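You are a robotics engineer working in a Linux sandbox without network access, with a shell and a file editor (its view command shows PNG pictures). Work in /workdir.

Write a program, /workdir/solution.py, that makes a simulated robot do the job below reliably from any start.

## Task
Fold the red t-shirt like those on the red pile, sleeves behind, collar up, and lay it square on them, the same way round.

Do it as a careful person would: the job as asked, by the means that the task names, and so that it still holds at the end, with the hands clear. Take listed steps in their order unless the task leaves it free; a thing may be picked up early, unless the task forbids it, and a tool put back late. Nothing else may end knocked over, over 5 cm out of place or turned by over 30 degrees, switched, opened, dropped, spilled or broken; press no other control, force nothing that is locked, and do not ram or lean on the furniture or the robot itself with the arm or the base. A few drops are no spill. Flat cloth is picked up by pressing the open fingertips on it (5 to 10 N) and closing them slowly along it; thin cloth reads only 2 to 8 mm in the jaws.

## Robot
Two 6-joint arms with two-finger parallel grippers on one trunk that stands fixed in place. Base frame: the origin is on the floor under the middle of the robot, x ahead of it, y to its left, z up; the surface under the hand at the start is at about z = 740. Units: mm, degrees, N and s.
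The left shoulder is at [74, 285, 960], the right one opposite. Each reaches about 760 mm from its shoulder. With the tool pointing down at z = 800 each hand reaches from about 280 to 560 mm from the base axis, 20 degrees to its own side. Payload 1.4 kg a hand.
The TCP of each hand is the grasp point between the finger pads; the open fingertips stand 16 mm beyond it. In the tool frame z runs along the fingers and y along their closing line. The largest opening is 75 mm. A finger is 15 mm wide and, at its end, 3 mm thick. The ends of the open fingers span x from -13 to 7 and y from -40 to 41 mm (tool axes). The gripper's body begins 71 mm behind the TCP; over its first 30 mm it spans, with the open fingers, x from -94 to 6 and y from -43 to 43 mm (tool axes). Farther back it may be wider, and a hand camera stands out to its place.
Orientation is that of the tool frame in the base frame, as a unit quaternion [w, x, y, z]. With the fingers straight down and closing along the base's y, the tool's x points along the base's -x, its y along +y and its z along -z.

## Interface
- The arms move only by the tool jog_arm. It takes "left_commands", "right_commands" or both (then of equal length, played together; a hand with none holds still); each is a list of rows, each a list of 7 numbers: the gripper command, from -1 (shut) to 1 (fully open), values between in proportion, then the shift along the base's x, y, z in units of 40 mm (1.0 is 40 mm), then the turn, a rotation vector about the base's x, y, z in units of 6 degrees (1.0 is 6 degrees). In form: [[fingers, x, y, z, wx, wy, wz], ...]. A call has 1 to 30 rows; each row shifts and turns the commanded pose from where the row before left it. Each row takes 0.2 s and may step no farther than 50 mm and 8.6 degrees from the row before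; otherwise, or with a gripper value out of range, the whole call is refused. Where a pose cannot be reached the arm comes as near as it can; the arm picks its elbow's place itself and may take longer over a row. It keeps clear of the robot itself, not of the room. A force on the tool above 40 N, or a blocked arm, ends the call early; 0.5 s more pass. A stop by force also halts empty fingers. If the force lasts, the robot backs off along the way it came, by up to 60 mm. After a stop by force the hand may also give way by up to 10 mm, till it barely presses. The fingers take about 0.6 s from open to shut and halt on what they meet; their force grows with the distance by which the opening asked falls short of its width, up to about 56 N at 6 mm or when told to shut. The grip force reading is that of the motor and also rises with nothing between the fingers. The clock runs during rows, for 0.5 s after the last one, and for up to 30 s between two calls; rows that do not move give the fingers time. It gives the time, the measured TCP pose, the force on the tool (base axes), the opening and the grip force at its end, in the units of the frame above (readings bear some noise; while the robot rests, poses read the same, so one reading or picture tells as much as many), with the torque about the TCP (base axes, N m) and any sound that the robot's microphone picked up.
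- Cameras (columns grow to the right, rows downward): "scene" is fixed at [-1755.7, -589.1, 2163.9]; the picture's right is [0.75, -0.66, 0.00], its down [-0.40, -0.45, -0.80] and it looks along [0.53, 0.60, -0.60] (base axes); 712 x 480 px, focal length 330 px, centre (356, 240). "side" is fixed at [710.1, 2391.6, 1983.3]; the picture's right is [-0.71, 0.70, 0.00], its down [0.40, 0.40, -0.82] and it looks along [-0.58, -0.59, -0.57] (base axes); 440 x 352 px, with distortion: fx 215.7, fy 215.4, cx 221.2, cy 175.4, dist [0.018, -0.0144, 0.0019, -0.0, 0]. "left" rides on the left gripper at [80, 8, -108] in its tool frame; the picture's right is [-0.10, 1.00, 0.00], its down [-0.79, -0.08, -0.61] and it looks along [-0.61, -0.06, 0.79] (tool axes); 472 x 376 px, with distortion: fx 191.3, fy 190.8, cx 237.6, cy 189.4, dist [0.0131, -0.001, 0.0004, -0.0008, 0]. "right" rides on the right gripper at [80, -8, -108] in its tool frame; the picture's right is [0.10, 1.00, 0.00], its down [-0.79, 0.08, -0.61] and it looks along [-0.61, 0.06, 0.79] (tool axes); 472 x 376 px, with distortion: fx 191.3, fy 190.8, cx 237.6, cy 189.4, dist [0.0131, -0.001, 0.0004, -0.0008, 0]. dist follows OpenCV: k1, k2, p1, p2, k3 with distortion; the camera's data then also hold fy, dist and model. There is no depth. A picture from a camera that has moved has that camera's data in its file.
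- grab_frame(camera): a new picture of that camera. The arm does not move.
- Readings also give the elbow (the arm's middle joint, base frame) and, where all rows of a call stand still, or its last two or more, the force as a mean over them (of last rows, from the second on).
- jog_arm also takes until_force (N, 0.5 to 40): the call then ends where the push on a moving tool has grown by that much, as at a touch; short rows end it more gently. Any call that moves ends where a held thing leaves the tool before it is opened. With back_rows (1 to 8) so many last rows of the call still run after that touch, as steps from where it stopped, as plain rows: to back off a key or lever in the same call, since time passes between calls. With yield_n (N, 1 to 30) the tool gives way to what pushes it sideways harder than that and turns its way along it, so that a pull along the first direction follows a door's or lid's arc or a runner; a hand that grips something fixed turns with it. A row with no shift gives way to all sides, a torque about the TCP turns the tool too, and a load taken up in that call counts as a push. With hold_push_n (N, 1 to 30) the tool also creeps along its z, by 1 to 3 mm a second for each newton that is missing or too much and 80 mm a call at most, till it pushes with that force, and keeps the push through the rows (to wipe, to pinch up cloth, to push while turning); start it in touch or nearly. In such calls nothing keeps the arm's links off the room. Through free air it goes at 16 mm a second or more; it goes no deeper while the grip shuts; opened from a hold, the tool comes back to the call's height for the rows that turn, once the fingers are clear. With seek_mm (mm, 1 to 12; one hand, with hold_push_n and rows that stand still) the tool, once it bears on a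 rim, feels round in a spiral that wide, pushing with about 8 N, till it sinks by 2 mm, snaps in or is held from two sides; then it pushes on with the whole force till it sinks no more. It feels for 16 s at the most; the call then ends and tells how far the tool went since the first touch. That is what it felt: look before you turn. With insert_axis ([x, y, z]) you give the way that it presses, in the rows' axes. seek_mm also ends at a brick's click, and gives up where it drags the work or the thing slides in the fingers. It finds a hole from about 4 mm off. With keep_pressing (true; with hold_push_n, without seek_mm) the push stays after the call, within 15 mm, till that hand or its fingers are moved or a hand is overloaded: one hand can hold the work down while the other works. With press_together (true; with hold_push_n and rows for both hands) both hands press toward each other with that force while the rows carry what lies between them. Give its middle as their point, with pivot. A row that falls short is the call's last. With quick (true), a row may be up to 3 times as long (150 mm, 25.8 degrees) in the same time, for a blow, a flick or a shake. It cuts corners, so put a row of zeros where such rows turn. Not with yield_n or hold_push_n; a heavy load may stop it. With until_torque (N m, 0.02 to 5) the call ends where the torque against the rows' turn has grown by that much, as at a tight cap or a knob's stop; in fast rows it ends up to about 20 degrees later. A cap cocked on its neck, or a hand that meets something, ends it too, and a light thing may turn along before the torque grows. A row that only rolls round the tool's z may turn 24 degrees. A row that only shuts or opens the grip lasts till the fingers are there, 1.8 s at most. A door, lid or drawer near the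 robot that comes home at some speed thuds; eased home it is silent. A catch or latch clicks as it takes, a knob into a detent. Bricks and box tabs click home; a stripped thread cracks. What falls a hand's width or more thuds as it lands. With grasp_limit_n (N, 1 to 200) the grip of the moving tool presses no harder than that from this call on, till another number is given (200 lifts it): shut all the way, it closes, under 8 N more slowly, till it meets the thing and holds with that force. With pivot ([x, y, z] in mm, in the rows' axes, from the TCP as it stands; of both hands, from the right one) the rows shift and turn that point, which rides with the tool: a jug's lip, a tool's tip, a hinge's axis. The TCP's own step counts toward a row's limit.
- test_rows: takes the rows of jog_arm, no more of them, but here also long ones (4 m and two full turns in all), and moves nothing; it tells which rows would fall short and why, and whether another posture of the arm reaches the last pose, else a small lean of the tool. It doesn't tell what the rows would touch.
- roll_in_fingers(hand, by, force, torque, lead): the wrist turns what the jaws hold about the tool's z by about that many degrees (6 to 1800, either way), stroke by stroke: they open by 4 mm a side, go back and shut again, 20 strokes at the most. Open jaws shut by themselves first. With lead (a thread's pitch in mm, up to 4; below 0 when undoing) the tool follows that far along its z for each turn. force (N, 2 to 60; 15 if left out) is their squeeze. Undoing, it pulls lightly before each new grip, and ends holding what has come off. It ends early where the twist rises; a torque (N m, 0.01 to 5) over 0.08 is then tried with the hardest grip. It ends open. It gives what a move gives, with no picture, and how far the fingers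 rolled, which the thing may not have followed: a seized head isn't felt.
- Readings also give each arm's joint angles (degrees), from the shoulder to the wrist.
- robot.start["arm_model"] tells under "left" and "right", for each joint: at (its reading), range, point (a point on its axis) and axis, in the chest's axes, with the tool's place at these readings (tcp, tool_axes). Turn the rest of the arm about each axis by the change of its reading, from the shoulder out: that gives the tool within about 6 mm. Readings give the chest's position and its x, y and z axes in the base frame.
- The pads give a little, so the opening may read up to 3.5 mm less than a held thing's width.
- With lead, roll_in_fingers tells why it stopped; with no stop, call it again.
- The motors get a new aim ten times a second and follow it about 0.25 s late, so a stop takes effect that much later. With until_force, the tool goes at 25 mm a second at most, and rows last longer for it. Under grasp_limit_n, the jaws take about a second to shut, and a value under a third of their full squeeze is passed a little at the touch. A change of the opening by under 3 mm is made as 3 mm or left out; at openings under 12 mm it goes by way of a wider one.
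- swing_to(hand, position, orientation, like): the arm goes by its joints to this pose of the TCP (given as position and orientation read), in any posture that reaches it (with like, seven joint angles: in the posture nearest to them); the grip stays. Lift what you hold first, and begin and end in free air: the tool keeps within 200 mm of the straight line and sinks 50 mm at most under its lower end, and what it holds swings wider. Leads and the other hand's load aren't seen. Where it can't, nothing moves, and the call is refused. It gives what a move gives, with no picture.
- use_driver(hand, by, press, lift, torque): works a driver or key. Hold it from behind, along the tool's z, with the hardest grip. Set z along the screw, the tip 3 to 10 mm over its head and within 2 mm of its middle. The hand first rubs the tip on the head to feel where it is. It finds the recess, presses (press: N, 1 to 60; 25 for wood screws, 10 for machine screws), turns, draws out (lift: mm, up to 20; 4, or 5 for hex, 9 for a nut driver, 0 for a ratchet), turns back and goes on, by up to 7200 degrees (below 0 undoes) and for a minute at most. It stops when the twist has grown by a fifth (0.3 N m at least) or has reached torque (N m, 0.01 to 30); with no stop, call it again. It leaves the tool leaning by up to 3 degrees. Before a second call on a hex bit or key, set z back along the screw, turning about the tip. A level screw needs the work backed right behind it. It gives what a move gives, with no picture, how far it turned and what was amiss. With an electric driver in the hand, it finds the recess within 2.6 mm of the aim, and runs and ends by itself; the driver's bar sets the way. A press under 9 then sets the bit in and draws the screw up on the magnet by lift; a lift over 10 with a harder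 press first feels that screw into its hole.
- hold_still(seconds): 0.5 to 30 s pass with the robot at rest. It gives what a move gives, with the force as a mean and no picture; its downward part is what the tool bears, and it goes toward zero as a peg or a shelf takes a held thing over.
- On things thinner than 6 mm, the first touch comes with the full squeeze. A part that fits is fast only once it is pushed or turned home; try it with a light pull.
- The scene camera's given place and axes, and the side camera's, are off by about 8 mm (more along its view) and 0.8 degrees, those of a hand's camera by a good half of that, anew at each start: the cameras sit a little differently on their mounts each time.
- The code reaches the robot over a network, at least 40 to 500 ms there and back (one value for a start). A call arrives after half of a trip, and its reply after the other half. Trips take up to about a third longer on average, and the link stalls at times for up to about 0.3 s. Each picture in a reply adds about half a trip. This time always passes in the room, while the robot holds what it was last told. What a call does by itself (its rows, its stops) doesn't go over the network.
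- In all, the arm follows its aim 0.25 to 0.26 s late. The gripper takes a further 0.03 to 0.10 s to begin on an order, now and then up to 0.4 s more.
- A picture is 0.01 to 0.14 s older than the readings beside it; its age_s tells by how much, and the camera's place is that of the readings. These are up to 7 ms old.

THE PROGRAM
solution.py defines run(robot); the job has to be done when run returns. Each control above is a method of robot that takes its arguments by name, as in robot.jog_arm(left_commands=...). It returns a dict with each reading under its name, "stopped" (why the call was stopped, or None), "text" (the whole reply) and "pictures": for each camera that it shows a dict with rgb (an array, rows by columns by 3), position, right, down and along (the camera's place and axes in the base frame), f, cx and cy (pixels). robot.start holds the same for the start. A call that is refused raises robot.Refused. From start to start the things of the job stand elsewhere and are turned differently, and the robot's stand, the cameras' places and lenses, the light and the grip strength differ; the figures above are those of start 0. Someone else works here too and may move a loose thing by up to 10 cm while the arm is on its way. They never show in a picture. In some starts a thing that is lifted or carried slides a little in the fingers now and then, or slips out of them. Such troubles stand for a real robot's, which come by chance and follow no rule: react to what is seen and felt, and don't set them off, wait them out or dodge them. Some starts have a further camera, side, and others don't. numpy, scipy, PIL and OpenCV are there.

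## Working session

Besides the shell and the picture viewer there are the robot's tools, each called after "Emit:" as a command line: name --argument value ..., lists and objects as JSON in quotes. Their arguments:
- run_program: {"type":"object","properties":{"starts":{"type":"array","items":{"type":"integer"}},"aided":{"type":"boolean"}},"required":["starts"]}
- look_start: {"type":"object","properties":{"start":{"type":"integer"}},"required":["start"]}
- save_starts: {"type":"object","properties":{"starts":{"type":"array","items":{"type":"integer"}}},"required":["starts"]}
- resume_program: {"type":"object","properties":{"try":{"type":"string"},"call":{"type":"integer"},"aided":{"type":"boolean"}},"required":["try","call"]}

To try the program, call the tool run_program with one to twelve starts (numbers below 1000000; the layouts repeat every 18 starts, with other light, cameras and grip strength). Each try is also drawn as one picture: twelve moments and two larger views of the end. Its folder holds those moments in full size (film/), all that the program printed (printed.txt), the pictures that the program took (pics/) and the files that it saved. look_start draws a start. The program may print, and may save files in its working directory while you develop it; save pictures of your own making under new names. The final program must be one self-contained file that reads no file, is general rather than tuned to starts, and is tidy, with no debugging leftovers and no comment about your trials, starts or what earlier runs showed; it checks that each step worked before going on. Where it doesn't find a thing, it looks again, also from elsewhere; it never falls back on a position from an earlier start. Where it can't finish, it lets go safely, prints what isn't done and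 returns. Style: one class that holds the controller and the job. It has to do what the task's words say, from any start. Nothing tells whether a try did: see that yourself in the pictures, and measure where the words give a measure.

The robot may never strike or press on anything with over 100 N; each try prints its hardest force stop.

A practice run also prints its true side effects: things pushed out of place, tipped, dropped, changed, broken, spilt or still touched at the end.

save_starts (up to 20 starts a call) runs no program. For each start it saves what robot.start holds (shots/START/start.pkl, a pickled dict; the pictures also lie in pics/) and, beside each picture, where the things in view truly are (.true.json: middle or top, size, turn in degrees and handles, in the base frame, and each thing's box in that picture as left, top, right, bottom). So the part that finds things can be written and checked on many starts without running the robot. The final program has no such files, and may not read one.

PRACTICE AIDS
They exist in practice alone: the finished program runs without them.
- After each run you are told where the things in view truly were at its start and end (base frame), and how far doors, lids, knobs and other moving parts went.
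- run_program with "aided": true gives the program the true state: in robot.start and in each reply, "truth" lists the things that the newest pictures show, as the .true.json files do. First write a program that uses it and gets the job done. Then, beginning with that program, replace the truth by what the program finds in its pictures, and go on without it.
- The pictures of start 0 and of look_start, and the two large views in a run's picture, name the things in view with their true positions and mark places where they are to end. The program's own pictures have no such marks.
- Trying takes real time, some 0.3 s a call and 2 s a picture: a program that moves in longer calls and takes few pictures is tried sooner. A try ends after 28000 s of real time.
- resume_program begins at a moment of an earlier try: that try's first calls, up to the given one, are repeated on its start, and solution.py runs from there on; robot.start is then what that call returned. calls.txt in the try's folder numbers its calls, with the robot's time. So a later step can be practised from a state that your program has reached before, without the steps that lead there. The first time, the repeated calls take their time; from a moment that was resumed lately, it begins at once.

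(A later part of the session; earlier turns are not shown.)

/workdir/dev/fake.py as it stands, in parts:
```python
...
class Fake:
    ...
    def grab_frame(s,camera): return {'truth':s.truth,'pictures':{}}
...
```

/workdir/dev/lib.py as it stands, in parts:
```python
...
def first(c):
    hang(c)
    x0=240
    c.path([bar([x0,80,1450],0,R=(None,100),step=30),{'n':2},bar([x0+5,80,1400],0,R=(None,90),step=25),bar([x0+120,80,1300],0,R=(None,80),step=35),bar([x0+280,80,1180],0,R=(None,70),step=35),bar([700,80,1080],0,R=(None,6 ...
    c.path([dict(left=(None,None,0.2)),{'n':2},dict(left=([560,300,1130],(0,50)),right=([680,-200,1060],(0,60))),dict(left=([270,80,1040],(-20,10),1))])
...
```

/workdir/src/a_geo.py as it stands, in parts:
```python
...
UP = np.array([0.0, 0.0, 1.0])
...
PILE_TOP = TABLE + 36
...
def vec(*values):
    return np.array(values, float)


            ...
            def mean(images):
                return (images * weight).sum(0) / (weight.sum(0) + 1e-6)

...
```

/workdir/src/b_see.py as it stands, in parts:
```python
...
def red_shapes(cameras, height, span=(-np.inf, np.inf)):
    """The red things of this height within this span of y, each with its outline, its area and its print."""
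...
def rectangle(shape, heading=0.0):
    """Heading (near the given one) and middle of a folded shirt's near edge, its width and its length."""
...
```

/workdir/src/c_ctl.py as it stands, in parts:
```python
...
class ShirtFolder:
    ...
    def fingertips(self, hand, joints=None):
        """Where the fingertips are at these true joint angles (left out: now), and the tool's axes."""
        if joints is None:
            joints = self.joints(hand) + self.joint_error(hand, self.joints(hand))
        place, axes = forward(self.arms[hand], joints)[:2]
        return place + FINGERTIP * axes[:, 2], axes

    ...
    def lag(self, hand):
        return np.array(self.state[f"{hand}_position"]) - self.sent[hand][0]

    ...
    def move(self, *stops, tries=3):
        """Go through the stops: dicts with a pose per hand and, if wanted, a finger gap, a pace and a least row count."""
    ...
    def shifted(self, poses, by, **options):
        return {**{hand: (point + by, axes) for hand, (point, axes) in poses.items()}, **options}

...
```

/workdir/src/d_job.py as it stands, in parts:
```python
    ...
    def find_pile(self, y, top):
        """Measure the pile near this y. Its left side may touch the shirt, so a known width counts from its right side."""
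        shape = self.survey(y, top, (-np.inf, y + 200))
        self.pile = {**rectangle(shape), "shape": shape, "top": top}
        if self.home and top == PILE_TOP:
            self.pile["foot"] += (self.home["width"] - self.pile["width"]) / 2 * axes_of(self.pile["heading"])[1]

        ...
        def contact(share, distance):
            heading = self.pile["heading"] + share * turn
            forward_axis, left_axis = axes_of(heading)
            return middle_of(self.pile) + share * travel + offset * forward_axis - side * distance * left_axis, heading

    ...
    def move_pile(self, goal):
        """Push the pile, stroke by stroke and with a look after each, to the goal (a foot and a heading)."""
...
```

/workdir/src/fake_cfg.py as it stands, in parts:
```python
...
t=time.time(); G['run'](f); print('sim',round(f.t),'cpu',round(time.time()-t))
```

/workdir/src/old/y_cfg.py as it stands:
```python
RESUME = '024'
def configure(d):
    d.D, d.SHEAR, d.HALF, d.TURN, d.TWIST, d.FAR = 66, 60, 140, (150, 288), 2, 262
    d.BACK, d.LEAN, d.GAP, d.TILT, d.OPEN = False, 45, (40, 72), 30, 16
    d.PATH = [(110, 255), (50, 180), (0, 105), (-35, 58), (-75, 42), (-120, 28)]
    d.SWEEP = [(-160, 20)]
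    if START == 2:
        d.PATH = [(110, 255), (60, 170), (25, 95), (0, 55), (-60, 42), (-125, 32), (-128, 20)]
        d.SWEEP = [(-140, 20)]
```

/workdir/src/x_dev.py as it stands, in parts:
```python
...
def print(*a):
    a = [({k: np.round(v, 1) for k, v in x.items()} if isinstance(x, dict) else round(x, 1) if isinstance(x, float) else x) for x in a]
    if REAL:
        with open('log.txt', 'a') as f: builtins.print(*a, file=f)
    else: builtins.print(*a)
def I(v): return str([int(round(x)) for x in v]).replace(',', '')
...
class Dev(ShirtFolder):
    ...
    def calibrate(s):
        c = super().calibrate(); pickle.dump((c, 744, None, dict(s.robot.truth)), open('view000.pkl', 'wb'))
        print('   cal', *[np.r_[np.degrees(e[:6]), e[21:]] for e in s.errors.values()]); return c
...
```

```bash
cd /workdir/src; cat d_job.py; cat x_dev.py; cat y_cfg.py
```

```text
    # ---- spreading the shirt and folding its hem under

    def spread_out(self, heap, y):
        """Hang the shirt up by its hem's corners and lay it face up around this y, the hem toward the robot."""
        found = hem_corners(heap)
        if not found:
            raise RuntimeError("the corners of the hem are not to be seen")
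        (tip, hem, seam), (corner, other_hem, other_seam) = found
        yaws = vec(heading_of(seam) + 90, heading_of(other_hem) - 90)
        poses = {"left": self.pinch_pose("left", at_height(tip + 10 * hem + 25 * seam, TABLE), yaws[0])}
        for inward, most_lean in ((11, 36), (25, 39), (35, 42), (45, 45), (52, 48)):
            poses["right"] = self.pinch_pose("right", at_height(corner + 22 * other_hem + inward * other_seam, TABLE), yaws[1], most_lean)
            if poses["right"]:
                break
        self.hover(poses, 38, (heap, TABLE + 4))
        held = self.pinch(poses)
        shear = 71 - inward         # the left hand holds this much farther down the shirt than the right one
        drop = np.array([-shear * UP, 0 * UP])
        self.move(self.both(held + [[0, -20, 150], [-40, -40, 150]], yaws + [20, 0]), self.both(bar(vec(430, y, 1050), 350), (60, 10)),
                  self.both(bar(vec(400, y, 1440), 390) + drop, (80, 0), 90))
        width = self.stretch()
        self.move(*[self.both(bar(vec(x, y, z), width) + drop, (80, 0), 100, pace=30)
                    for x, z in ((520, 1430), (620, 1405), (670, 1350), (700, 1230 + shear))], {"rows": 2})
        ends = bar(vec(285, y, TABLE + 15), width) - [[0, 0, 0], [shear, 0, 0]]
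        self.move(*self.laying(ends, vec(-1, 0, 0), (430, 430 + shear), (80, 0))[1:])
        self.let_go()

    def fold_hem(self, shirt):
        """Lift the shirt by its seams below the print and draw it down onto the table, so that the hem trails under."""
        along, left = axes_of(self.TWIST)
        middle = at_height(shirt["print"].mean(0), TABLE)
        middle += (print_start(shirt, along) - self.D - middle @ along) * along
        low, high = extent(shirt, middle, left)
        poses = {hand: self.pinch_pose(hand, middle + offset * left, 90) for hand, offset in zip(HANDS, (high - 16, low + 16))}
        self.hover(poses, 40, (shirt, TABLE + 5))
        held = self.pinch(poses)
        width = max(np.linalg.norm(held[0] - held[1]), 395)
        self.move(self.both(held + 160 * UP, (90, 90)), self.both(bar(vec(540, SHIRT_Y - 40, 1150), width), (80, 90)))
        ends = bar(vec(280, SHIRT_Y, TABLE + 12), self.stretch(), WORK_HEADING)
        path = [(390, 385), (385, 350), (355, 303), (262, 270), (190, 212), (110, 128), (50, 58), (18, 20), (0, 0)]
        stops = [self.both(ends + ahead * axes_of(WORK_HEADING)[0] + height * UP, (80, 90), pace=30 if ahead > 20 else 18)
                 for ahead, height in path]
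        self.move(stops[0], {"rows": 4}, *stops[1:])
        self.let_go()

    # ---- sliding the pile

    def find_pile(self, y, top):
        """Measure the pile near this y. Its left side may touch the shirt, so a known width counts from its right side."""
        shape = self.survey(y, top, (-np.inf, y + 200))
        self.pile = {**rectangle(shape), "shape": shape, "top": top}
        if self.home and top == PILE_TOP:
            self.pile["foot"] += (self.home["width"] - self.pile["width"]) / 2 * axes_of(self.pile["heading"])[1]

    def pushing_poses(self, contacts, side):
        """Poses with the fingertips leading, low against the pile's side at these (point, heading), and the fingers' gap."""
        options = [(ahead, lead) for ahead in range(0, 49, 4) for lead in ([5, 2, -1, -4] if side > 0 else [5, 12, 20])]
        for ahead, lead in sorted(options, key=lambda option: option[0] + (4 if side > 0 else 1.5) * abs(option[1] - 5)):
            gap, poses = np.clip(8 / np.sin(np.radians(ahead + 0.1)), 14, 64), []
            for point, heading in contacts:
                along, left = axes_of(heading)
                axes = rotation(np.radians(side * lead) * along) @ rotation(-np.radians(ahead) * left) @ tool_axes(heading - 90 * side)
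                lowest = min((axes @ [x, y * (gap / 2 + 3), 0])[2] for x in (-13, 7) for y in (-1, 1))
                poses.append((at_height(point - 7 * axes[:, 0], TABLE - lowest), axes))
            if all(self.reaches("right", *pose, 0.03 if side > 0 else 0.2) for pose in (poses[1], poses[-2])):
                return poses, gap
        return None

    def push(self, travel, turn, clearance):
        """Slide the pile's middle by the travel (mostly sideways) and turn it; False if the fingers come down on it."""
        along, left = axes_of(self.pile["heading"] + turn / 2)
        side = np.sign(travel @ left)

        def contact(share, distance):
            heading = self.pile["heading"] + share * turn
            forward_axis, left_axis = axes_of(heading)
            return middle_of(self.pile) + share * travel + offset * forward_axis - side * distance * left_axis, heading

        for _ in range(8):
            offset = np.clip((125 ** 2 * np.radians(turn) * side - 140 * travel @ along) / abs(travel @ left), -100, 100)
            found = self.pushing_poses([contact(0, clearance), contact(0, 150), *[contact(share, 132) for share in (0.25, 0.5, 0.75, 1)],
                                        contact(1, 165)], side)
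            if found:
                break
            travel = travel + 0.12 * abs(travel @ left) * along
        else:
            raise RuntimeError("the right hand cannot reach the side of the pile")
        stops, gap = [{"right": pose, "pace": 20} for pose in found[0]], found[1]
        first, last = ({"right": pose} for pose in (found[0][0], found[0][-1]))
        self.move(self.shifted(first, 120 * UP, gap=gap), self.shifted(first, 50 * UP), stops[0], {"rows": 1})
        if self.lag("right")[2] > 11:
            self.move(self.shifted(first, 120 * UP))
            return False
        self.move(*stops[1:-1], {"rows": 2}, stops[-1], self.shifted(last, 120 * UP))
        return True

    def move_pile(self, goal):
        """Push the pile, stroke by stroke and with a look after each, to the goal (a foot and a heading)."""
        clearance = 190
        for _ in range(8):
            along, left = axes_of(self.pile["heading"])
            travel = middle_of(goal) - middle_of(self.pile)
            sideways = abs(travel @ left)
            if sideways < 20:
                return
            share = 1 / np.ceil(sideways / 170)
            travel = share * (travel @ left * left + np.clip(1.3 * travel @ along, -0.5 * sideways, 0.5 * sideways) * along)
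            turn = np.clip(share * (goal["heading"] - self.pile["heading"]), -sideways / 8, sideways / 8)
            if not self.push(travel, turn, clearance):
                clearance, travel = clearance + 25, 0 * UP
            self.find_pile(self.pile["foot"][1] + travel[1], self.pile["top"])
        raise RuntimeError("the pile does not go where it is pushed")

    # ---- folding the sides under, onto the pile

    def pinch_side(self, shirt):
        """Take the halved shirt where its right side is to fold; give how far from its near edge the left hand holds."""
        box = rectangle(shirt)
        along, left = axes_of(box["heading"])
        chest, tips = at_height(shirt["print"].mean(0), TABLE), collar_tips(shirt, along, left)
        heading = box["heading"] if tips is None else heading_of(tips.mean(0) - chest[:2])
        axis, across = axes_of(heading)
        near, far = (chest - (inner + gap / 2) * across + (distance - (chest - box["foot"]) @ along) * axis
                     for distance, inner, gap in zip((self.NEAR, self.FAR), self.INNER, self.GAP))
        poses = {"right": self.pinch_pose("right", far, heading)}
        self.move({"left": self.view_pose("left", 280, 330, 950)})
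        self.hover(poses, self.GAP[1], (shirt, TABLE + 10))
        held = self.pinch(poses, 4)[0]
        self.move({"right": (held + 12 * UP, tool_axes(heading + 25, 36, 60)), "pace": 10})
        poses = {"left": self.pinch_pose("left", near, heading + 5)}
        self.hover(poses, self.GAP[0])
        return (self.pinch(poses)[0] - box["foot"]) @ along

    def fold_onto_pile(self, inset):
        """Let the hanging shirt down on the pile, first leftward, then back to the right: each side trails under."""
        heading, foot = self.pile["heading"], at_height(self.pile["foot"], PILE_TOP + 6)
        along, left = axes_of(heading)
        held = np.array([self.fingertips(hand)[0] for hand in HANDS])
        span = np.linalg.norm(held[1] - held[0])

        def line(aside, height, twist=0, share=0):
            middle = foot + (inset + span / 2 + self.SWING * height) * along + aside * left + height * UP
            inward = unit(share * left - (1 - share) * UP)
            return bar(middle, span, heading - twist + 90) + np.outer([0, self.INNER[0] - self.INNER[1]], inward)

        def low(aside, height):
            share = np.clip((self.TURN[0] - aside) / 200, 0, 1)
            ends = line(aside, height, 0, share)
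            axes = rotation(np.radians(share * self.TILT) * along) @ tool_axes(heading, 20 - 8 * share)
            return {"left": self.pose("left", ends[0], heading + 5, 45), "right": (ends[1], axes), "pace": 25 if height > 80 else 15}

        yaws = (heading + 5, heading)
        self.move(self.both(held + [0, 20, 150], (heading + 5, heading + 25), (0, 35)), self.both(line(310, 400, 10), (heading + 5, heading + 15)),
                  self.both(line(170, 555, 16), yaws))
        span = self.stretch()
        self.move(self.both(line(-40, 555, 18), yaws, pace=30), {"rows": 5}, self.both(line(-30, 505, 16), yaws, pace=25),
                  self.both(line(18, 428, 10), yaws, pace=25), self.both(line(80, 358, 4), yaws, (45, 0), pace=25), low(*self.TURN), {"rows": 3})
        self.mark('reverse')
        self.move(*[low(*place) for place in self.PATH])
        self.let_go(-self.SWEEP * left, 16)

    # ---- the job

    def fold_and_stack(self, shirt, pile):
        """Take the shirt stage by stage onto the pile. Each look tells whether the step before it worked."""
        y = max(90, pile["foot"][1] + 447 + 340 * max(0, np.sin(np.radians(pile["heading"]))))
        for mishaps_left in (3, 2, 1, 0):
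            try:
                shirt = shirt or self.survey(y, TABLE + 5)
                if stage_of(shirt) == "heap":
                    self.spread_out(shirt, y)
                    shirt = self.survey(y, TABLE + 5)
                if stage_of(shirt) == "spread":
                    self.fold_hem(shirt)
                    shirt = self.survey(SHIRT_Y, TABLE + 10)
                if stage_of(shirt) != "halved":
                    raise RuntimeError("the shirt does not lie flat and face up")
                self.find_pile((self.pile or pile)["foot"][1], PILE_TOP)
                self.home = self.home or self.pile
                self.move_pile(WORK_PLACE)
                shirt = self.survey(SHIRT_Y, TABLE + 10, (self.pile["foot"][1] + 150, np.inf))
                return self.fold_onto_pile(self.pinch_side(shirt))
            except (RuntimeError, self.robot.Refused):
                self.put_down()
                shirt = None
                if not mishaps_left:
                    raise

    def work(self):
        cameras = self.calibrate()
        shirt = max(red_shapes(cameras, TABLE + 4), key=lambda shape: shape["area"][:, 1].mean())
        pile = rectangle(min(red_shapes(cameras, PILE_TOP), key=lambda shape: shape["area"][:, 1].mean()))
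        self.fold_and_stack(shirt, pile)
        self.finish()

    def finish(self):
        self.find_pile(self.pile["foot"][1], PILE_TOP + 16)
        if self.BACK: self.move_pile(self.home)


import os, pickle, time, builtins, traceback
np.set_printoptions(precision=1, suppress=True, linewidth=200, legacy='1.25')
REAL = os.getcwd().startswith('/workdir/runs')
START = int(os.getcwd().split('start')[-1].split('_')[0]) if REAL else int(os.environ.get('S', 0))
def print(*a):
    a = [({k: np.round(v, 1) for k, v in x.items()} if isinstance(x, dict) else round(x, 1) if isinstance(x, float) else x) for x in a]
    if REAL:
        with open('log.txt', 'a') as f: builtins.print(*a, file=f)
    else: builtins.print(*a)
def I(v): return str([int(round(x)) for x in v]).replace(',', '')
class Spy:
    def __init__(s, r): s.r = r; s.n = 0; s.start = r.start; s.truth = {}
    def __getattr__(s, name):
        if name == 'Refused': return s.r.Refused
        def call(**kw):
            s.n += 1; out = getattr(s.r, name)(**kw)
            for t in out.get('truth', []): s.truth[(t['name'][0], t['centre'][2] > 760 and 'size' in t and 'neck' not in t)] = t
            return out
        return call


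def print_lines(shape, heading):
    """The heading, near the given one, at which the print's straight lines stand out most sharply."""
    def sharpness(angle):
        across = shape["print"] @ axes_of(angle)[1][:2]
        counts = ndimage.gaussian_filter1d(np.bincount((across - across.min()).astype(int) + 5).astype(float), 2)
        return (counts ** 2).sum()

    return max(heading + np.arange(-25, 25.1, 0.5), key=sharpness)

def rel(T):
    p=T.get(('f',True)); t=T.get(('r',False))
    if not p or not t: return ''
    al,le=axes_of(p['yaw']+90); f=lambda q:I([(np.array(q)-p['centre'])@al,(np.array(q)-p['centre'])@le])
    return 'REL corners '+' '.join(f(c) for c in t['corners'])+' neck '+f(t['neck'])+' own '+' '.join(f(c) for c in t['own_corners'])
class Dev(ShirtFolder):
    def __init__(s, robot):
        super().__init__(Spy(robot)); s.t0 = time.time(); s.views = []
    @property
    def T(s): return s.robot.truth.get(('r', False))
    def jog(s, rows):
        super().jog(rows); L = s.state
        extra = [l[:90] for l in L['text'].split('\n') if l and not l.startswith(('time', 'left_', 'right_', 'chest')) and 'joints allow' not in l]
        if REAL and (s.holding or extra or L['stopped'] or min(s.gaps.values()) == 0 or s.fingertips('right')[0][2] < 775):
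            print(f"#{s.robot.n} {time.time() - s.t0:.0f}s t{L['time']}", *[f"{h[0]}{I(s.fingertips(h)[0])} e{I(s.lag(h))} w{L[h + '_gripper_width']}" for h in rows[0]], *extra)
    def mark(s, tag):
        print('==', tag, s.robot.n)
        if REAL and s.T:
            s.robot.grab_frame(camera='scene')
            if tag in ('reverse', 'down'):
                s.views = []; [s.picture(h) for h in HANDS]; pickle.dump((s.views, 786, None, dict(s.robot.truth)), open(f'mark{s.robot.n:03d}.pkl', 'wb'))
            print('   truth', I(s.T['neck']), *[I(c) for c in s.T['own_corners']])
    def stretch(s):
        out = super().stretch(); s.mark('hang'); return out
    def let_go(s, *a):
        if a: s.mark('down')
        super().let_go(*a)
    def put_down(s):
        print('!! MISHAP', traceback.format_exc()); super().put_down()
    def survey(s, y, height, *a):
        s.views = []; out = super().survey(y, height, *a)
        if not REAL: return out
        pickle.dump((s.views, height, out, dict(s.robot.truth)), open(f'view{s.robot.n:03d}.pkl', 'wb'))
        print(f'   view{s.robot.n:03d}', stage_of(out), rectangle(out), *[(I(t['neck']) + ' '.join(I(c) for c in t['own_corners']) + f" open {t['lies_open']} top {t['top_z']}") if 'neck' in t else (I(t['centre']), t['yaw'] + 90) for t in s.robot.truth.values()])
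        if height > 780: print('  ', rel(s.robot.truth))
        return out
    def picture(s, hand):
        c = super().picture(hand); s.views.append(c); return c
    def calibrate(s):
        c = super().calibrate(); pickle.dump((c, 744, None, dict(s.robot.truth)), open('view000.pkl', 'wb'))
        print('   cal', *[np.r_[np.degrees(e[:6]), e[21:]] for e in s.errors.values()]); return c
    def hover(s, poses, *a):
        s.views = []
        try: super().hover(poses, *a)
        finally:
            if REAL and s.views: pickle.dump((s.views, 744, poses, dict(s.robot.truth)), open(f'hover{s.robot.n:03d}.pkl', 'wb'))
    def pinch(s, poses, *a):
        print('   pinch at', *[I(p) + I([heading_of(-R[:, 0]), np.degrees(np.arccos(-R[2, 2]))]) for p, R in poses.values()])
        return super().pinch(poses, *a)
    def push(s, travel, turn, clearance):
        print('   push', middle_of(s.pile), travel, turn, clearance); return super().push(travel, turn, clearance)
    def pushing_poses(s, *a):
        out = super().pushing_poses(*a)
        if out: R = out[0][1][1]; print('   tool z', R[:, 2] * 100, 'gap', out[1], 'from', out[0][0][0], 'reach', ''.join(str(int(s.reaches('right', *p))) for p in out[0]))
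        return out
    def spread_out(s, *a): super().spread_out(*a); s.save('spread')
    def fold_hem(s, *a): super().fold_hem(*a); s.save('T1')
    def pinch_side(s, shirt):
        s.save('pushed', shirt=shirt); box = rectangle(shirt); tips = collar_tips(shirt, *axes_of(box['heading']))
        print('   collar', tips, 'axis', None if tips is None else heading_of(tips.mean(0) - shirt['print'].mean(0)), 'weft', print_lines(shirt, 90) - 90, 'warp', print_lines(shirt, 0))
        return super().pinch_side(shirt)
    def fold_onto_pile(s, inset): super().fold_onto_pile(inset); s.save('laid')
    def save(s, tag, **kw):
        print('== saved', tag, s.robot.n)
        if REAL: pickle.dump(dict(kw, errors=s.errors, arms=s.arms, n=s.robot.n, home=s.home, pile=s.pile), open(f'state_{tag}.pkl', 'wb'))
RUN = int(os.getcwd().split('runs/')[-1][:3]) if REAL else int(os.environ.get('R', 0))
def run(robot):
    st = pickle.load(open(f'/workdir/runs/{RESUME}_start{START}/state_pushed.pkl', 'rb')) if RESUME and REAL else None
    if st and 'arm_model' not in robot.start:
        robot.start['arm_model'] = pickle.load(open(f'/workdir/shots/{START % 18}/start.pkl', 'rb'))['arm_model']
    d = Dev(robot); configure(d)
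    try:
        if st:
            d.errors, d.arms, d.robot.n = st['errors'], st['arms'], st['n']; d.start_from_readings(); d.gaps = {h: 8 for h in HANDS}
            d.robot.grab_frame(camera='scene'); d.home, d.pile = st['home'], st['pile']
            d.fold_onto_pile(d.pinch_side(st.get('shirt') or st['shape'])); d.finish()
        elif TEST: TEST(d)
        else: d.work()
    except Exception: print(traceback.format_exc())
RESUME = None
def configure(d):
    d.D, d.TWIST, d.INNER, d.NEAR, d.FAR, d.GAP = 76, 2.3, (117, 93), 16, 245, (40, 72)
    d.BACK, d.TILT, d.SWING, d.SWEEP, d.TURN = True, 55, 0.07, 14, (146, 293)
    d.PATH = [(107, 260), (58, 174), (23, 100), (-3, 58), (-65, 42), (-127, 32), (-131, 22)]
TEST = None
```

```bash
cd /workdir/src; cat b_see.py; cat fake.py; cat ev.py
```

```text
# ------------------------------------------------------- shapes on the table

CELL = 2.0
GRID = np.dstack(np.broadcast_arrays(*np.ogrid[100:940:CELL, -900:760:CELL], 0.0))


def red_map(cameras, height):
    """Which cells of the grid look red at this height; near and steep views count the most."""
    points = GRID + height * UP
    total, weight = 0, 1e-9
    for camera in cameras:
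        seen = sample(camera, colour_layers(camera["rgb"]), points)
        rays = (points - camera["position"]) / 400
        quality = (rays[..., 2] ** 2 / (rays ** 2).sum(2) ** 2) ** 2 * (seen[..., 3] > 0.99)
        total, weight = total + quality * seen[..., 0], weight + quality
    return ndimage.binary_opening(cv2.GaussianBlur(total / weight, (0, 0), 0.7) > 0.5, np.ones((2, 2)))


def red_shapes(cameras, height, span=(-np.inf, np.inf)):
    """The red things of this height within this span of y, each with its outline, its area and its print."""
    def filled(cells):
        return ndimage.binary_fill_holes(ndimage.binary_closing(cells, np.ones((13, 13))))

    red = red_map(cameras, height)
    within = (GRID[..., 1] > span[0]) & (GRID[..., 1] < span[1])
    labels, count = ndimage.label(filled(red) & filled(red_map(cameras, TABLE + 4)) & within)
    shapes = []
    for mask in (labels == n for n in range(1, count + 1)):
        if mask.sum() * CELL ** 2 > 15000:
            edge = max(cv2.findContours(mask.astype("u1"), cv2.RETR_EXTERNAL, cv2.CHAIN_APPROX_NONE)[0], key=len)
            pale = ndimage.binary_erosion(mask, iterations=3) & ~red
            patches = ndimage.label(grown(pale, 5))[0] * pale
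            largest = pale & (patches == np.bincount(patches[pale], minlength=1).argmax())
            shapes.append({"outline": evenly(GRID[edge[::-1, 0, 1], edge[::-1, 0, 0], :2]),
                           "area": GRID[mask][:, :2], "print": GRID[largest][:, :2]})
    return shapes


def evenly(outline):
    """A closed outline, smoothed, running anticlockwise with a point every millimetre."""
    outline = ndimage.gaussian_filter1d(outline, 1.0, axis=0, mode="wrap")
    closed = np.vstack([outline, outline[:1]])
    if (closed[:-1, 0] * closed[1:, 1] - closed[1:, 0] * closed[:-1, 1]).sum() < 0:
        closed = closed[::-1]
    along = np.r_[0, np.cumsum(np.linalg.norm(np.diff(closed, axis=0), axis=1))]
    return np.stack([np.interp(np.arange(along[-1]), along, column) for column in closed.T], 1)


def bends(outline, span):
    """How far the outline turns at each point, judged over this span; corners that jut out are positive."""
    before, after = outline - np.roll(outline, span, 0), np.roll(outline, -span, 0) - outline
    return np.degrees(np.arctan2(before[:, 0] * after[:, 1] - before[:, 1] * after[:, 0], (before * after).sum(1)))


def corners(outline, span, least):
    """Indices of the corners that turn by at least this much."""
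    bend = bends(outline, span)
    return np.flatnonzero((bend == ndimage.maximum_filter1d(bend, 2 * span - 1, mode="wrap")) & (bend > least))


def edge_from(outline, index, first, last):
    """Middle, direction (away from the index) and roughness of the outline between these offsets."""
    points = outline[(index + np.linspace(first, last, 30).astype(int)) % len(outline)]
    middle = points.mean(0)
    _, spread, directions = np.linalg.svd(points - middle)
    return middle, directions[0] * np.sign(directions[0] @ (points[-1] - points[0])), spread[1] / 30 ** 0.5


def crossing(point, direction, other, other_direction):
    return point + direction * np.linalg.solve(np.c_[direction, -other_direction], other - point)[0]


def hem_corners(shape):
    """The hem's corners in a heap, each as (corner, way along the hem, way along the side seam).

    One forms the heap's long tip; the other is the square corner about a hem's width from it.
    """
    outline, middle = shape["outline"], shape["area"].mean(0)
    tip = outline[np.argmax(np.linalg.norm(outline - middle, axis=1))]
    found = []
    for index in corners(outline, 24, 50):
        edges = [edge_from(outline, index, 10 * way, 45 * way) for way in (1, -1)]
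        hem, seam = sorted(edges, key=lambda edge: -edge[1] @ (tip - outline[index]))
        distance = np.linalg.norm(outline[index] - tip)
        if 280 < distance < 470 and abs(hem[1] @ seam[1]) < 0.6 and hem[1] @ (tip - outline[index]) > 0.8 * distance:
            found.append((hem[2] + seam[2] + abs(distance - 370) / 40, crossing(*hem[:2], *seam[:2]), hem[1], seam[1]))
    if not found:
        return None
    square = min(found, key=lambda entry: entry[0])[1:]
    outward = unit(tip - middle)
    way = np.sign(outward[0] * (square[0] - middle)[1] - outward[1] * (square[0] - middle)[0])
    near_tip = np.linalg.norm(outline - tip, axis=1) < 90
    index = np.argmax(np.where(near_tip, outline @ (outward + 0.8 * way * vec(-outward[1], outward[0])), -np.inf))
    point, seam, _ = edge_from(outline, index, 12 * way, 90 * way)
    hem = way * vec(-seam[1], seam[0])
    end = np.percentile((outline[near_tip & ((outline - point) @ hem < 22)] - point) @ seam, 10)
    return (point + end * seam, hem, seam), square


def rectangle(shape, heading=0.0):
    """Heading (near the given one) and middle of a folded shirt's near edge, its width and its length."""
    outline = shape["outline"]
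    steps = np.roll(outline, -10, 0) - np.roll(outline, 10, 0)
    angles = np.arctan2(steps[:, 1], steps[:, 0])
    mean = np.exp(4j * angles).mean()
    for _ in range(3):
        agrees = np.cos(4 * angles - np.angle(mean)) > 0.8
        mean = np.exp(4j * angles[agrees]).mean()
    heading += (np.degrees(np.angle(mean)) / 4 - heading + 45) % 90 - 45
    along, left = axes_of(heading)
    u, v = outline @ along[:2], outline @ left[:2]

    def sides(values, others):
        inner = np.abs(others - (others.max() + others.min()) / 2) < 0.35 * np.ptp(others)
        low = values < (values.max() + values.min()) / 2
        return np.median(values[inner & low]), np.median(values[inner & ~low])

    near, (right_side, left_side) = sides(u, v)[0], sides(v, u)
    return {"heading": heading, "foot": near * along + (left_side + right_side) / 2 * left,
            "width": left_side - right_side, "length": u.max() - near}


def extent(shape, point, way):
    """The two places (lowest first) where the line through the point along `way` leaves the shape."""
    offsets = shape["outline"] - point[:2]
    along = offsets[np.abs(offsets @ vec(-way[1], way[0])) < 12] @ way[:2]
    return np.median(along[along < along.mean()]), np.median(along[along > along.mean()])


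def collar_tips(shape, along, left):
    """The two tips of the collar, left one first, at the far end of a shirt that lies face up."""
    outline = shape["outline"]
    bend = bends(outline, 14)
    middle = shape["print"].mean(0) @ left[:2]
    tips = [i for i in corners(outline, 14, 18) if outline[i] @ along[:2] > (outline @ along[:2]).max() - 70]
    pairs = []
    for a in tips:
        for b in tips:
            span = outline[a] - outline[b]
            misfit = abs(span @ left[:2] - 138) + abs(span @ along[:2]) / 2 + abs((outline[a] + outline[b]) / 2 @ left[:2] - middle) / 2
            if misfit < 50:
                pairs.append((misfit - (bend[a] + bend[b]) / 4, a, b))
    return outline[list(min(pairs)[1:])] if pairs else None


def print_start(shape, along):
    """Where the print begins, measured along this direction."""
    return np.percentile(shape["print"] @ along[:2], 3)


def stage_of(shape):
    """How the shirt lies: "spread" or "halved" (both face up, collar away from the robot), or in a "heap"."""
    box = rectangle(shape)
    if len(shape["print"]) * CELL ** 2 < 1200 or abs(box["heading"]) > 20:
        return "heap"
    along, left = axes_of(box["heading"])
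    below_print = print_start(shape, along) - box["foot"] @ along
    low, high = extent(shape, at_height(shape["print"].mean(0), 0) - 55 * along, left)
    if min(-low, high) > 150 and 15 < below_print < 110 and 320 < box["length"] < 410:
        return "halved"
    return "spread" if min(-low, high) > 150 and 220 < below_print < 400 else "heap"


def still_there(cameras, shape, height):
    """Whether these close pictures show the shape's edge where it was."""
    outline = shape["outline"]
    steps = (np.roll(outline, -8, 0) - np.roll(outline, 8, 0))[::8]
    outward = 14 * steps[:, ::-1] * [1, -1] / np.linalg.norm(steps, axis=1)[:, None]
    points = np.insert([outline[::8] - outward, outline[::8] + outward], 2, height, axis=2)
    votes = []
    for camera in cameras:
        inside, outside = sample(camera, colour_layers(camera["rgb"]), points)
        rays = points[1] - camera["position"]
        clear = (inside[:, 3] > 0.99) & (outside[:, 3] > 0.99) & (-rays[:, 2] > 0.55 * np.linalg.norm(rays, axis=1))
        votes += list(((inside[:, 0] > 0.5) & (outside[:, 0] < 0.5))[clear])
    return len(votes) < 10 or np.mean(votes) > 0.5
# offline dry run: follows the rows exactly, fakes the shapes and reports clearances
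import sys,pickle,json,glob,os
os.environ['S']=sys.argv[1]
G={}; exec(open('/workdir/solution.py').read(),G); globals().update({k:v for k,v in G.items() if k not in('__name__','print')})
A=np.array
def segd(p,q,r,s):
    t=np.linspace(0,1,9)[:,None]; a=p+(q-p)*t; b=r+(s-r)*t
    return np.linalg.norm(a[:,None]-b[None],axis=2).min()
def caps(arm,q):
    p,R,P,Ax=forward(arm,q)
    return [(P[0],P[1],45),(P[1],P[2],42),(P[2],P[3],42),(P[3],p+R@A([-44,0,-150]),45),(p+R@A([-44,0,-150]),p+R@A([-44,0,-85]),50),(p+R@A([-30,0,-70]),p,22),(p+R@A([0,0,-130]),p+R@A([80,0,-115]),28)]
def clear(arms,q):
    c={h:caps(arms[h],q[h]) for h in HANDS}
    aa,i,j=min((segd(a,b,u,v)-r-t+(18 if 6 in (i,j) else 0),i,j) for i,(a,b,r) in enumerate(c['left']) for j,(u,v,t) in enumerate(c['right']))
    N='base upper fore wrist body finger cam'.split()
    if aa<38: print('     tight',round(aa),N[i],N[j],*[I(forward(arms[h],q[h])[0])+I([np.degrees(np.arccos(-forward(arms[h],q[h])[1][2,2]))]) for h in HANDS])
    bd=1e9;tb=1e9
    for h in HANDS:
        for a,b,r in c[h][2:]:
            P=a+(b-a)*np.linspace(0,1,5)[:,None]
            bd=min(bd,np.linalg.norm(P-np.clip(P,[-100,-420,830],[110,420,900]),axis=1).min()-r)
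        for a,b,r in (c[h][4],c[h][6]): tb=min(tb,min(a[2],b[2])-r-740)
    return aa,bd,tb
class Fake:
    def __init__(s,n):
        s.start=pickle.load(open(f'/workdir/shots/{n}/start.pkl','rb')); s.L=dict(s.start); s.t=0
        s.arms={h:read_arm(s.start,h) for h in HANDS}; s.q={h:s.arms[h]['at'] for h in HANDS}; s.T={}
        for f in glob.glob(f'/workdir/shots/{n}/pics/*.true.json')+glob.glob(f'/workdir/shots/{n%18+18}/pics/*.true.json'):
            for t in json.load(open(f))['things']: s.T[(t['name'][0],t['centre'][2]>760 and 'neck' not in t)]=t
    def jog_arm(s,**kw):
        L=s.L=dict(s.L); worst=A([1e9]*3); n=len(kw.get('left_commands',kw.get('right_commands'))); assert n<=30; dq=0
        for i in range(n):
            for h in HANDS:
                if h+'_commands' not in kw: continue
                r=A(kw[h+'_commands'][i]); assert np.linalg.norm(r[1:4])*40<=50 and np.linalg.norm(r[4:])*6<=8.6 and abs(r[0])<=1,r
                p=A(L[h+'_position'])+40*r[1:4]; R=rotation(np.radians(6*r[4:]))@Rotation.from_quat(np.roll(L[h+'_orientation'],-1)).as_matrix()
                L[h+'_position']=list(p); L[h+'_orientation']=list(np.roll(Rotation.from_matrix(R).as_quat(),1)); L[h+'_gripper_width']=max(5,round((r[0]+1)*37.5,1))
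                q=inverse(s.arms[h],p,R,s.q[h]); dq=max(dq,np.abs(q-s.q[h]).max()); s.q[h]=q; L[h+'_joint angles']=list(np.insert(np.degrees(q),2,0))
            worst=np.minimum(worst,clear(s.arms,s.q))
        s.t+=n*.2+.5; L['time']=round(s.t,1); L['text']=''
        if n>1 and (os.environ.get('V') or worst[0]<45 or worst[1]<25 or dq>.3): print(f'[{n}: arm {worst[0]:.0f} body {worst[1]:.0f} table {worst[2]:.0f} dq {np.degrees(dq):.0f}]',*[I(L[h+'_position']) for h in HANDS])
        return L
def poly(P,prt=None):
    P=A(P,float); o=evenly(np.vstack([np.linspace(a,b,int(np.linalg.norm(a-b)/2)+1,endpoint=False) for a,b in zip(P,np.roll(P,-1,0))]))
    m=np.zeros(GRID.shape[:2],'u1'); cv2.fillPoly(m,[((P-GRID[0,0,:2])/CELL)[:,::-1].astype('i4')],1)
    return {'outline':o,'area':GRID[m>0][:,:2],'print':A([prt])+A([(a,b) for a in (-50,0,50) for b in range(-50,50)]+[(a,b) for a in range(-50,50) for b in (-50,50)]) if prt is not None else np.zeros((0,2))}
def placed(foot,h,P,prt=113): u,v=axes_of(h); return poly([(foot+a*u+b*v)[:2] for a,b in P],(foot+prt*u)[:2])
PILE=[(0,-136),(318,-136),(328,-82),(342,-69),(328,-40),(328,40),(342,69),(328,82),(318,136),(0,136)]
HALF=[(0,-222),(290,-222),(335,-82),(350,-69),(335,-40),(335,40),(350,69),(335,82),(290,222),(0,222)]
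def scene(f):
    t=f.T.get(('f',True),{'centre':[370,-538,769],'yaw':-91}); h=t['yaw']+90; k=A(f.T[('r',False)]['own_corners'])[:,:2]
    s=unit(k[1]-k[0]); n=A([s[1],-s[0]]); R=lambda a,b:k[0]+a*s+b*n
    return [at_height(t['centre'],0)-182*axes_of(h)[0],h],poly([R(0,0),R(180,25),R(370,0),R(380,70),R(500,60),R(540,330),R(470,330),R(-15,60)])
if __name__=='__main__':
    exec(open('fake_cfg.py').read())
from zoom import *
from last import after
def one(r):
    p=after(r,'laid'); cams,z,o,T=pickle.load(open(p,'rb'))
    st=pickle.load(open(r+'/state_laid.pkl','rb')); pl=st['pile']
    pic=Pic(cams,797,(220,700),(-400,20),1.0)
    al,le=axes_of(pl['heading'])
    pic.line([pl['foot']+a*al+b*le for a,b in ((0,-143),(372,-143),(372,143),(0,143))],(255,255,255),True)
    t=T.get(('f',True))
    if t:
        al,le=axes_of(t['yaw']+90); pic.line([t['centre']+a*al+b*le for a,b in ((-186,-143),(186,-143),(186,143),(-186,143))],(0,255,0),True)
        s=T[('r',False)]; pic.dot(s['neck'],(255,255,0))
        for c in s['corners']: pic.dot(c,(0,255,0),2)
    ce=at_height(o['area'].mean(0),z)
    return np.vstack([pic.im,persp(cams[0],ce,420,fov=480)[60:380],persp(cams[1],ce,420,fov=480)[60:380]])
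runs=[r for a in sys.argv[1:] for r in sorted(glob.glob(f'/workdir/runs/{a}*')) if os.path.exists(r+'/state_laid.pkl')]
sheet([one(r) for r in runs],min(4,len(runs)),'/workdir/v/a.png',[r[14:] for r in runs])
```

```bash
cd /workdir; ls runs/029_start45 runs/029_start45/* | head -40; cat runs/029_start45/log.txt | cut -c1-220; tail -12 solution.py; cat src/fake_cfg.py; nproc
```

```text
runs/029_start45/calls.txt
runs/029_start45/film.png
runs/029_start45/log.txt
runs/029_start45/mark033.pkl
runs/029_start45/mark058.pkl
runs/029_start45/printed.txt
runs/029_start45/solution.py
runs/029_start45/view000.pkl
runs/029_start45/view025.pkl
runs/029_start45/view050.pkl
runs/029_start45/view075.pkl

runs/029_start45:
calls.txt
film
film.png
log.txt
mark033.pkl
mark058.pkl
pics
printed.txt
solution.py
view000.pkl
view025.pkl
view050.pkl
view075.pkl

runs/029_start45/film:
00_0s.png
01_16s.png
02_43s.png
03_46s.png
04_49s.png
05_52s.png
06_62s.png
07_71s.png
08_74s.png
09_77s.png
10_81s.png
11_90s.png
   cal [ 1.4 -0.1 -0.  -1.2  0.4 -0.9  8.4 -2.4 -4.2] [-1.5  0.2  0.6  1.  -1.3  2.2  3.4  2.9  3. ]
   view025 heap {'heading': -4.1, 'foot': array([ 361.9, -519.9,    0. ]), 'width': 264.4, 'length': 333.1} [316 -201 746][562 346 743] [637 -15 742] [613 -142 741] [531 -199 741] open 0.32 top 799.0 ('[561 -520 769]', -
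   push [ 545.5 -533.2    0. ] [-50. 165.   0.] 0 190
   tool z [ 74.3  -3.  -66.9] gap 14.0 from [ 584.9 -733.5  747.9] reach 0111111
#26 65s t42.8 r[586 -737 748] e[0 -1 -1] w13.0
#27 67s t44.2 r[586 -697 745] e[-1 -3 -3] w13.0
       [ 4.6 -7.2 -2.8] ('[561 -520 769]', -1.0) ('[567 -519 749]', -4.0)
#29 70s t45.9 r[581 -654 763] e[5 -18 16] w13.0
       [ 5.4 -6.  -0.1] ('[558 -496 769]', -1.0) ('[565 -509 749]', -4.0)
#31 75s t47.5 r[569 -613 764] e[5 -18 16] w13.0
       [ 5.3 -6.2 -2. ] ('[552 -456 769]', -1.0) ('[563 -497 749]', -4.0)
#34 80s t49.2 r[559 -573 764] e[8 -19 16] w13.0
       [ 2.8 -3.1  0.9] ('[547 -417 769]', -1.0) ('[561 -482 749]', -3.0)
#36 87s t50.8 r[549 -530 763] e[10 -18 16] w13.0
       [-0.7 -2.5  2. ] ('[544 -375 769]', -3.0) ('[560 -471 749]', -3.0)
#38 93s t52.0 l[260 331 1000] e[0 1 0] w8.1 r[549 -530 763] e[10 -18 16] w13.0
       [ 0.2 -2.9  0.9] ('[544 -375 769]', -3.0) ('[560 -471 749]', -3.0)
#40 100s t53.4 r[546 -539 763] e[9 5 15] w13.0
       [-1.9  2.7  1.9] ('[544 -374 769]', -3.0) ('[560 -472 749]', -3.0)
       [-0.9  1.6 -2.5] ('[544 -374 769]', -3.0) ('[560 -472 749]', -3.0)
   view050 halved {'heading': -2.6, 'foot': array([ 360.6, -390.8,    0. ]), 'width': 395.9, 'length': 320.0} [316 -201 745][562 346 743] [637 -15 742] [613 -142 741] [531 -199 741] open 0.32 top 799.0 ('[544 -374 769]',
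   push [ 541.4 -464.9    0. ] [-35.  90.   0.] 0 190
   tool z [ 59.    4.4 -80.6] gap 14.0 from [ 594.3 -664.5  747. ] reach 0111111
#51 124s t69.9 r[596 -667 749] e[1 -1 1] w13.3
#52 128s t71.2 r[595 -629 744] e[-1 -4 -3] w13.3
       [ 5.1 -6.4 -2.4] ('[544 -372 769]', -3.0) ('[560 -470 749]', -3.0)
#54 141s t72.8 r[592 -600 753] e[4 -15 7] w13.3
       [ 4.1 -5.1 -1.3] ('[537 -348 769]', -1.0) ('[555 -443 753]', -2.0)
#56 156s t74.1 r[580 -574 746] e[1 -12 -1] w13.3
       [ 3.7 -4.8 -1.3] ('[527 -324 769]', -1.0) ('[544 -417 749]', -2.0)
#59 170s t75.6 r[571 -551 746] e[1 -11 -1] w13.3
       [ 0.4 -1.6  0.6] ('[520 -306 769]', 0.0) ('[536 -395 750]', -2.0)
#61 179s t77.0 r[562 -529 745] e[1 -12 -1] w13.3
       [ 6.2 -7.  -4. ] ('[519 -302 769]', 1.0) ('[529 -374 749]', -3.0)
#63 185s t78.2 l[260 331 1000] e[0 1 0] w8.1 r[562 -529 745] e[1 -12 -2] w13.3
       [ 0.9 -2.2 -0.8] ('[519 -302 769]', 1.0) ('[529 -374 749]', -3.0)
#65 188s t79.5 r[560 -548 749] e[0 2 2] w13.3
       [-3.4  2.9  1.9] ('[519 -303 769]', 1.0) ('[528 -374 749]', -3.0)
       [ 1.2 -1.3 -1.5] ('[519 -303 769]', 1.0) ('[528 -374 749]', -3.0)
   view075 heap {'heading': -2.2, 'foot': array([ 330.8, -333.1,    0. ]), 'width': 338.7, 'length': 328.7} [298 -161 745][562 346 743] [637 -15 742] [610 -138 741] [517 -182 741] open 0.3 top 804.0 ('[519 -303 769]', 1.
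    cameras = d.calibrate()
    pile = rectangle(min(red_shapes(cameras, PILE_TOP), key=lambda shape: shape["area"][:, 1].mean()))
    d.find_pile(pile['foot'][1], PILE_TOP); d.home = d.pile
    move = d.move
    def slow(*stops, **kw):
        if len(stops) < 6: return move(*stops, **kw)
        for st in stops:
            move(st); d.robot.grab_frame(camera='scene'); print('      ', np.array(d.state['right_force']), *[(I(t['centre']), t['yaw'] + 90) for t in d.robot.truth.values() if 'yaw' in t])
            if st is stops[2]: d.views = []; d.picture('right'); pickle.dump((d.views, 0, None, {}), open(f'mark{d.robot.n:03d}.pkl', 'wb'))
    d.move = slow
    for travel in (vec(-50, 165, 0), vec(-35, 90, 0)):
        d.push(travel, 0, 190); d.find_pile(d.pile['foot'][1] + travel[1], PILE_TOP)
f=Fake(int(sys.argv[1])); pile,heap=scene(f); stage=[]
G['red_shapes']=lambda c,z,*a:[placed(*pile,PILE),heap if not stage else stage[-1]]
G['fit_errors']=lambda c,d,s:s*0
Dev.picture=lambda s,h:{'position':s.aimed(h)[0],'right':UP,'down':UP,'along':UP}
Dev.calibrate=ShirtFolder.calibrate; G['still_there']=lambda *a:True
G['stage_of']=lambda s:['heap','spread','halved'][len(stage)]
def wrap(name,after):
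    o=getattr(ShirtFolder,name)
    def w(s,*a): print('--',name,round(f.t)); r=o(s,*a); after(s,*a); return r
    setattr(Dev,name,w)
wrap('spread_out',lambda s,h,y:stage.append(placed(vec(207,y,0),0,[(0,-222),(520,-222),(520,222),(0,222)],335)))
wrap('fold_hem',lambda s,sh:stage.append(placed(vec(274,250,0),-5,HALF)))
wrap('push',lambda s,tr,tu,c:pile.__setitem__(slice(0,2),[middle_of(s.pile)+tr-184*axes_of(s.pile['heading']+tu)[0],s.pile['heading']+tu]))
wrap('pinch_side',lambda *a:0); wrap('fold_onto_pile',lambda *a:0)
o=ShirtFolder.pose
def pose(s,h,p,y,l=0):
    r=o(s,h,p,y,l); got=s.fingertips(h,s.solve(h,*r))[0]
    if not s.reaches(h,*r): print('  unreachable',h,I(p),I(got-p))
    return r
Dev.pose=pose
Dev.stretch=lambda s:np.linalg.norm(s.aimed('left')[0]-s.aimed('right')[0])+12
t=time.time(); G['run'](f); print('sim',round(f.t),'cpu',round(time.time()-t))
2
```

```bash
cd /workdir/src; cp d_job.py old/d_job_030.py; python3 - <<'E'
s=open('d_job.py').read()
old=s[s.index('        stops, gap = [{"right": pose, "pace": 20}'):s.index('    def move_pile')]
new='''        (first, *strokes, last), gap = [{"right": pose} for pose in found[0]], found[1]
        self.move(self.shifted(first, 120 * UP, gap=gap), self.shifted(first, 50 * UP), {**first, "pace": 20}, {"rows": 1})
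        if self.lag("right")[2] > 11:
            self.move(self.shifted(first, 120 * UP))
            return False
        # A far-stretched arm rises as it pushes. Pressed on the table, the fingertips stay at the lowest shirt.
        press, level = 4 + (side > 0) * 16 * np.hypot(*first["right"][1][:2, 2]), np.inf
        for stroke in strokes:
            self.move(self.shifted(stroke, -press * UP, pace=20))
            height = self.fingertips("right")[0][2]
            level = min(level, height)
            press = min(press + max(0, height - level - 3), 28)
        self.move({**last, "pace": 20}, self.shifted(last, 120 * UP))
        return True

'''
s=s.replace(old,new)
s=s.replace('''contact(0, clearance), contact(0, 150), *[contact(share, 132) for share in (0.25, 0.5, 0.75, 1)],
                                        contact(1, 165)], side)''','''contact(0, clearance), contact(0, 160), *[contact(share, 132) for share in (0.08, 0.3, 0.6, 1)],
                                        contact(1, 165)], side)''')
s=s.replace("path = [(390, 385), (385, 350), (355, 303), (262, 270), (190, 212), (110, 128), (50, 58), (18, 20), (0, 0)]","path = self.HEM")
open('d_job.py','w').write(s)
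E
cat > y_full.py <<'E'
RESUME = None
def configure(d):
    d.D, d.TWIST, d.INNER, d.NEAR, d.FAR, d.GAP = 72, 2.0, (117, 102), 16, 275, (40, 72)
    d.BACK, d.TILT, d.SWING, d.SWEEP, d.TURN = True, 55, 0.04, 14, (145, 288)
    d.PATH = [(107, 260), (58, 174), (23, 100), (-3, 58), (-65, 42), (-127, 32), (-131, 22)]
    d.HEM = [(420,385),(418,345),(392,305),(358,268),(285,228),(200,178),(112,110),(50,52),(18,18),(0,0)]
TEST = None
E
cat > y_push.py <<'E'
def TEST(d):
    cameras = d.calibrate()
    pile = rectangle(min(red_shapes(cameras, PILE_TOP), key=lambda shape: shape["area"][:, 1].mean()))
    d.find_pile(pile['foot'][1], PILE_TOP); d.home = d.pile
    jog = d.jog
    def told(rows):
        jog(rows)
        if d.fingertips('right')[0][2] < 775:
            d.robot.grab_frame(camera='scene'); print('      ', np.array(d.state['right_force']), *[(I(t['centre']), t['yaw'] + 90) for t in d.robot.truth.values() if 'yaw' in t])
    d.jog = told
    d.move_pile({'foot': d.home['foot'] + vec(-50, 165, 0), 'heading': -5})
    d.move_pile(d.home)
E
cp y_full.py y_cfg.py; sh ../mk; for n in 9 2; do python3 fake.py $n; done; cat y_full.py y_push.py > y_cfg.py; sh ../mk
```

```text
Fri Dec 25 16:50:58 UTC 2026
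-- spread_out 16
[13: arm 233 body 194 table 108 dq 22] [549 321 826] [607 -4 827]
   pinch at [549 321 740][4 0] [615 -2 744][19 33]
[2: arm 268 body 7 table 66 dq 4] [285 293 771] [225 -113 771]
[8: arm 268 body 7 table 66 dq 11] [285 293 881] [225 -113 881]
-- fold_hem 47
   pinch at [407 296 740][90 0] [421 -118 740][90 0]
-- push 82
   tool z [ 74.2  -6.  -66.8] gap 14.0 from [ 596.  -717.6  747.9] reach 0111111
-- push 100
   tool z [ 14.4   7.9 -98.6] gap 56.8 from [ 537.1 -556.8  745.5] reach 0111111
-- pinch_side 124
[12: arm 197 body 156 table 103 dq 25] [278 330 966] [523 86 827]
   pinch at [532 85 744][-5 36]
   pinch at [274 115 740][0 0]
-- fold_onto_pile 140
== reverse 70
== down 71
[8: arm 509 body 166 table 191 dq 24] [258 330 1016] [254 -299 1046]
-- push 168
   tool z [ -0.8  -8.7 -99.6] gap 64.0 from [408.7   6.9 741.1] reach 1111111
-- push 185
   tool z [ -0.5  -8.7 -99.6] gap 64.0 from [ 484.2 -159.5  741.1] reach 1111111
sim 203 cpu 38
-- spread_out 16
[12: arm 226 body 190 table 121 dq 23] [492 330 826] [533 2 827]
   pinch at [492 330 740][0 0] [537 3 742][15 18]
[2: arm 268 body 7 table 66 dq 4] [285 293 771] [225 -113 771]
[8: arm 268 body 7 table 66 dq 11] [285 293 881] [225 -113 881]
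-- fold_hem 47
   pinch at [407 296 740][90 0] [421 -118 740][90 0]
-- push 81
   tool z [  0.2   8.7 -99.6] gap 64.0 from [ 316.8 -734.1  741.1] reach 0111111
-- push 99
   tool z [  0.4   8.7 -99.6] gap 64.0 from [ 367.5 -619.4  741.1] reach 1111111
-- push 117
   tool z [  0.6   8.7 -99.6] gap 64.0 from [ 415.  -505.4  741.1] reach 1111111
-- pinch_side 140
[12: arm 197 body 156 table 102 dq 25] [278 330 966] [523 86 827]
   pinch at [532 85 744][-5 36]
   pinch at [274 115 740][0 0]
-- fold_onto_pile 156
== reverse 81
== down 82
[8: arm 509 body 166 table 192 dq 24] [258 330 1016] [254 -300 1046]
-- push 184
   tool z [ 20.  -10.3 -97.4] gap 38.2 from [532.5  -3.4 745.7] reach 0011111
-- push 201
   tool z [ -0.6  -8.7 -99.6] gap 64.0 from [ 483.8 -115.3  741.1] reach 1111111
-- push 218
   tool z [ -0.4  -8.7 -99.6] gap 64.0 from [ 433.6 -227.7  741.1] reach 1111111
sim 235 cpu 35
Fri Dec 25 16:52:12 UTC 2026
```

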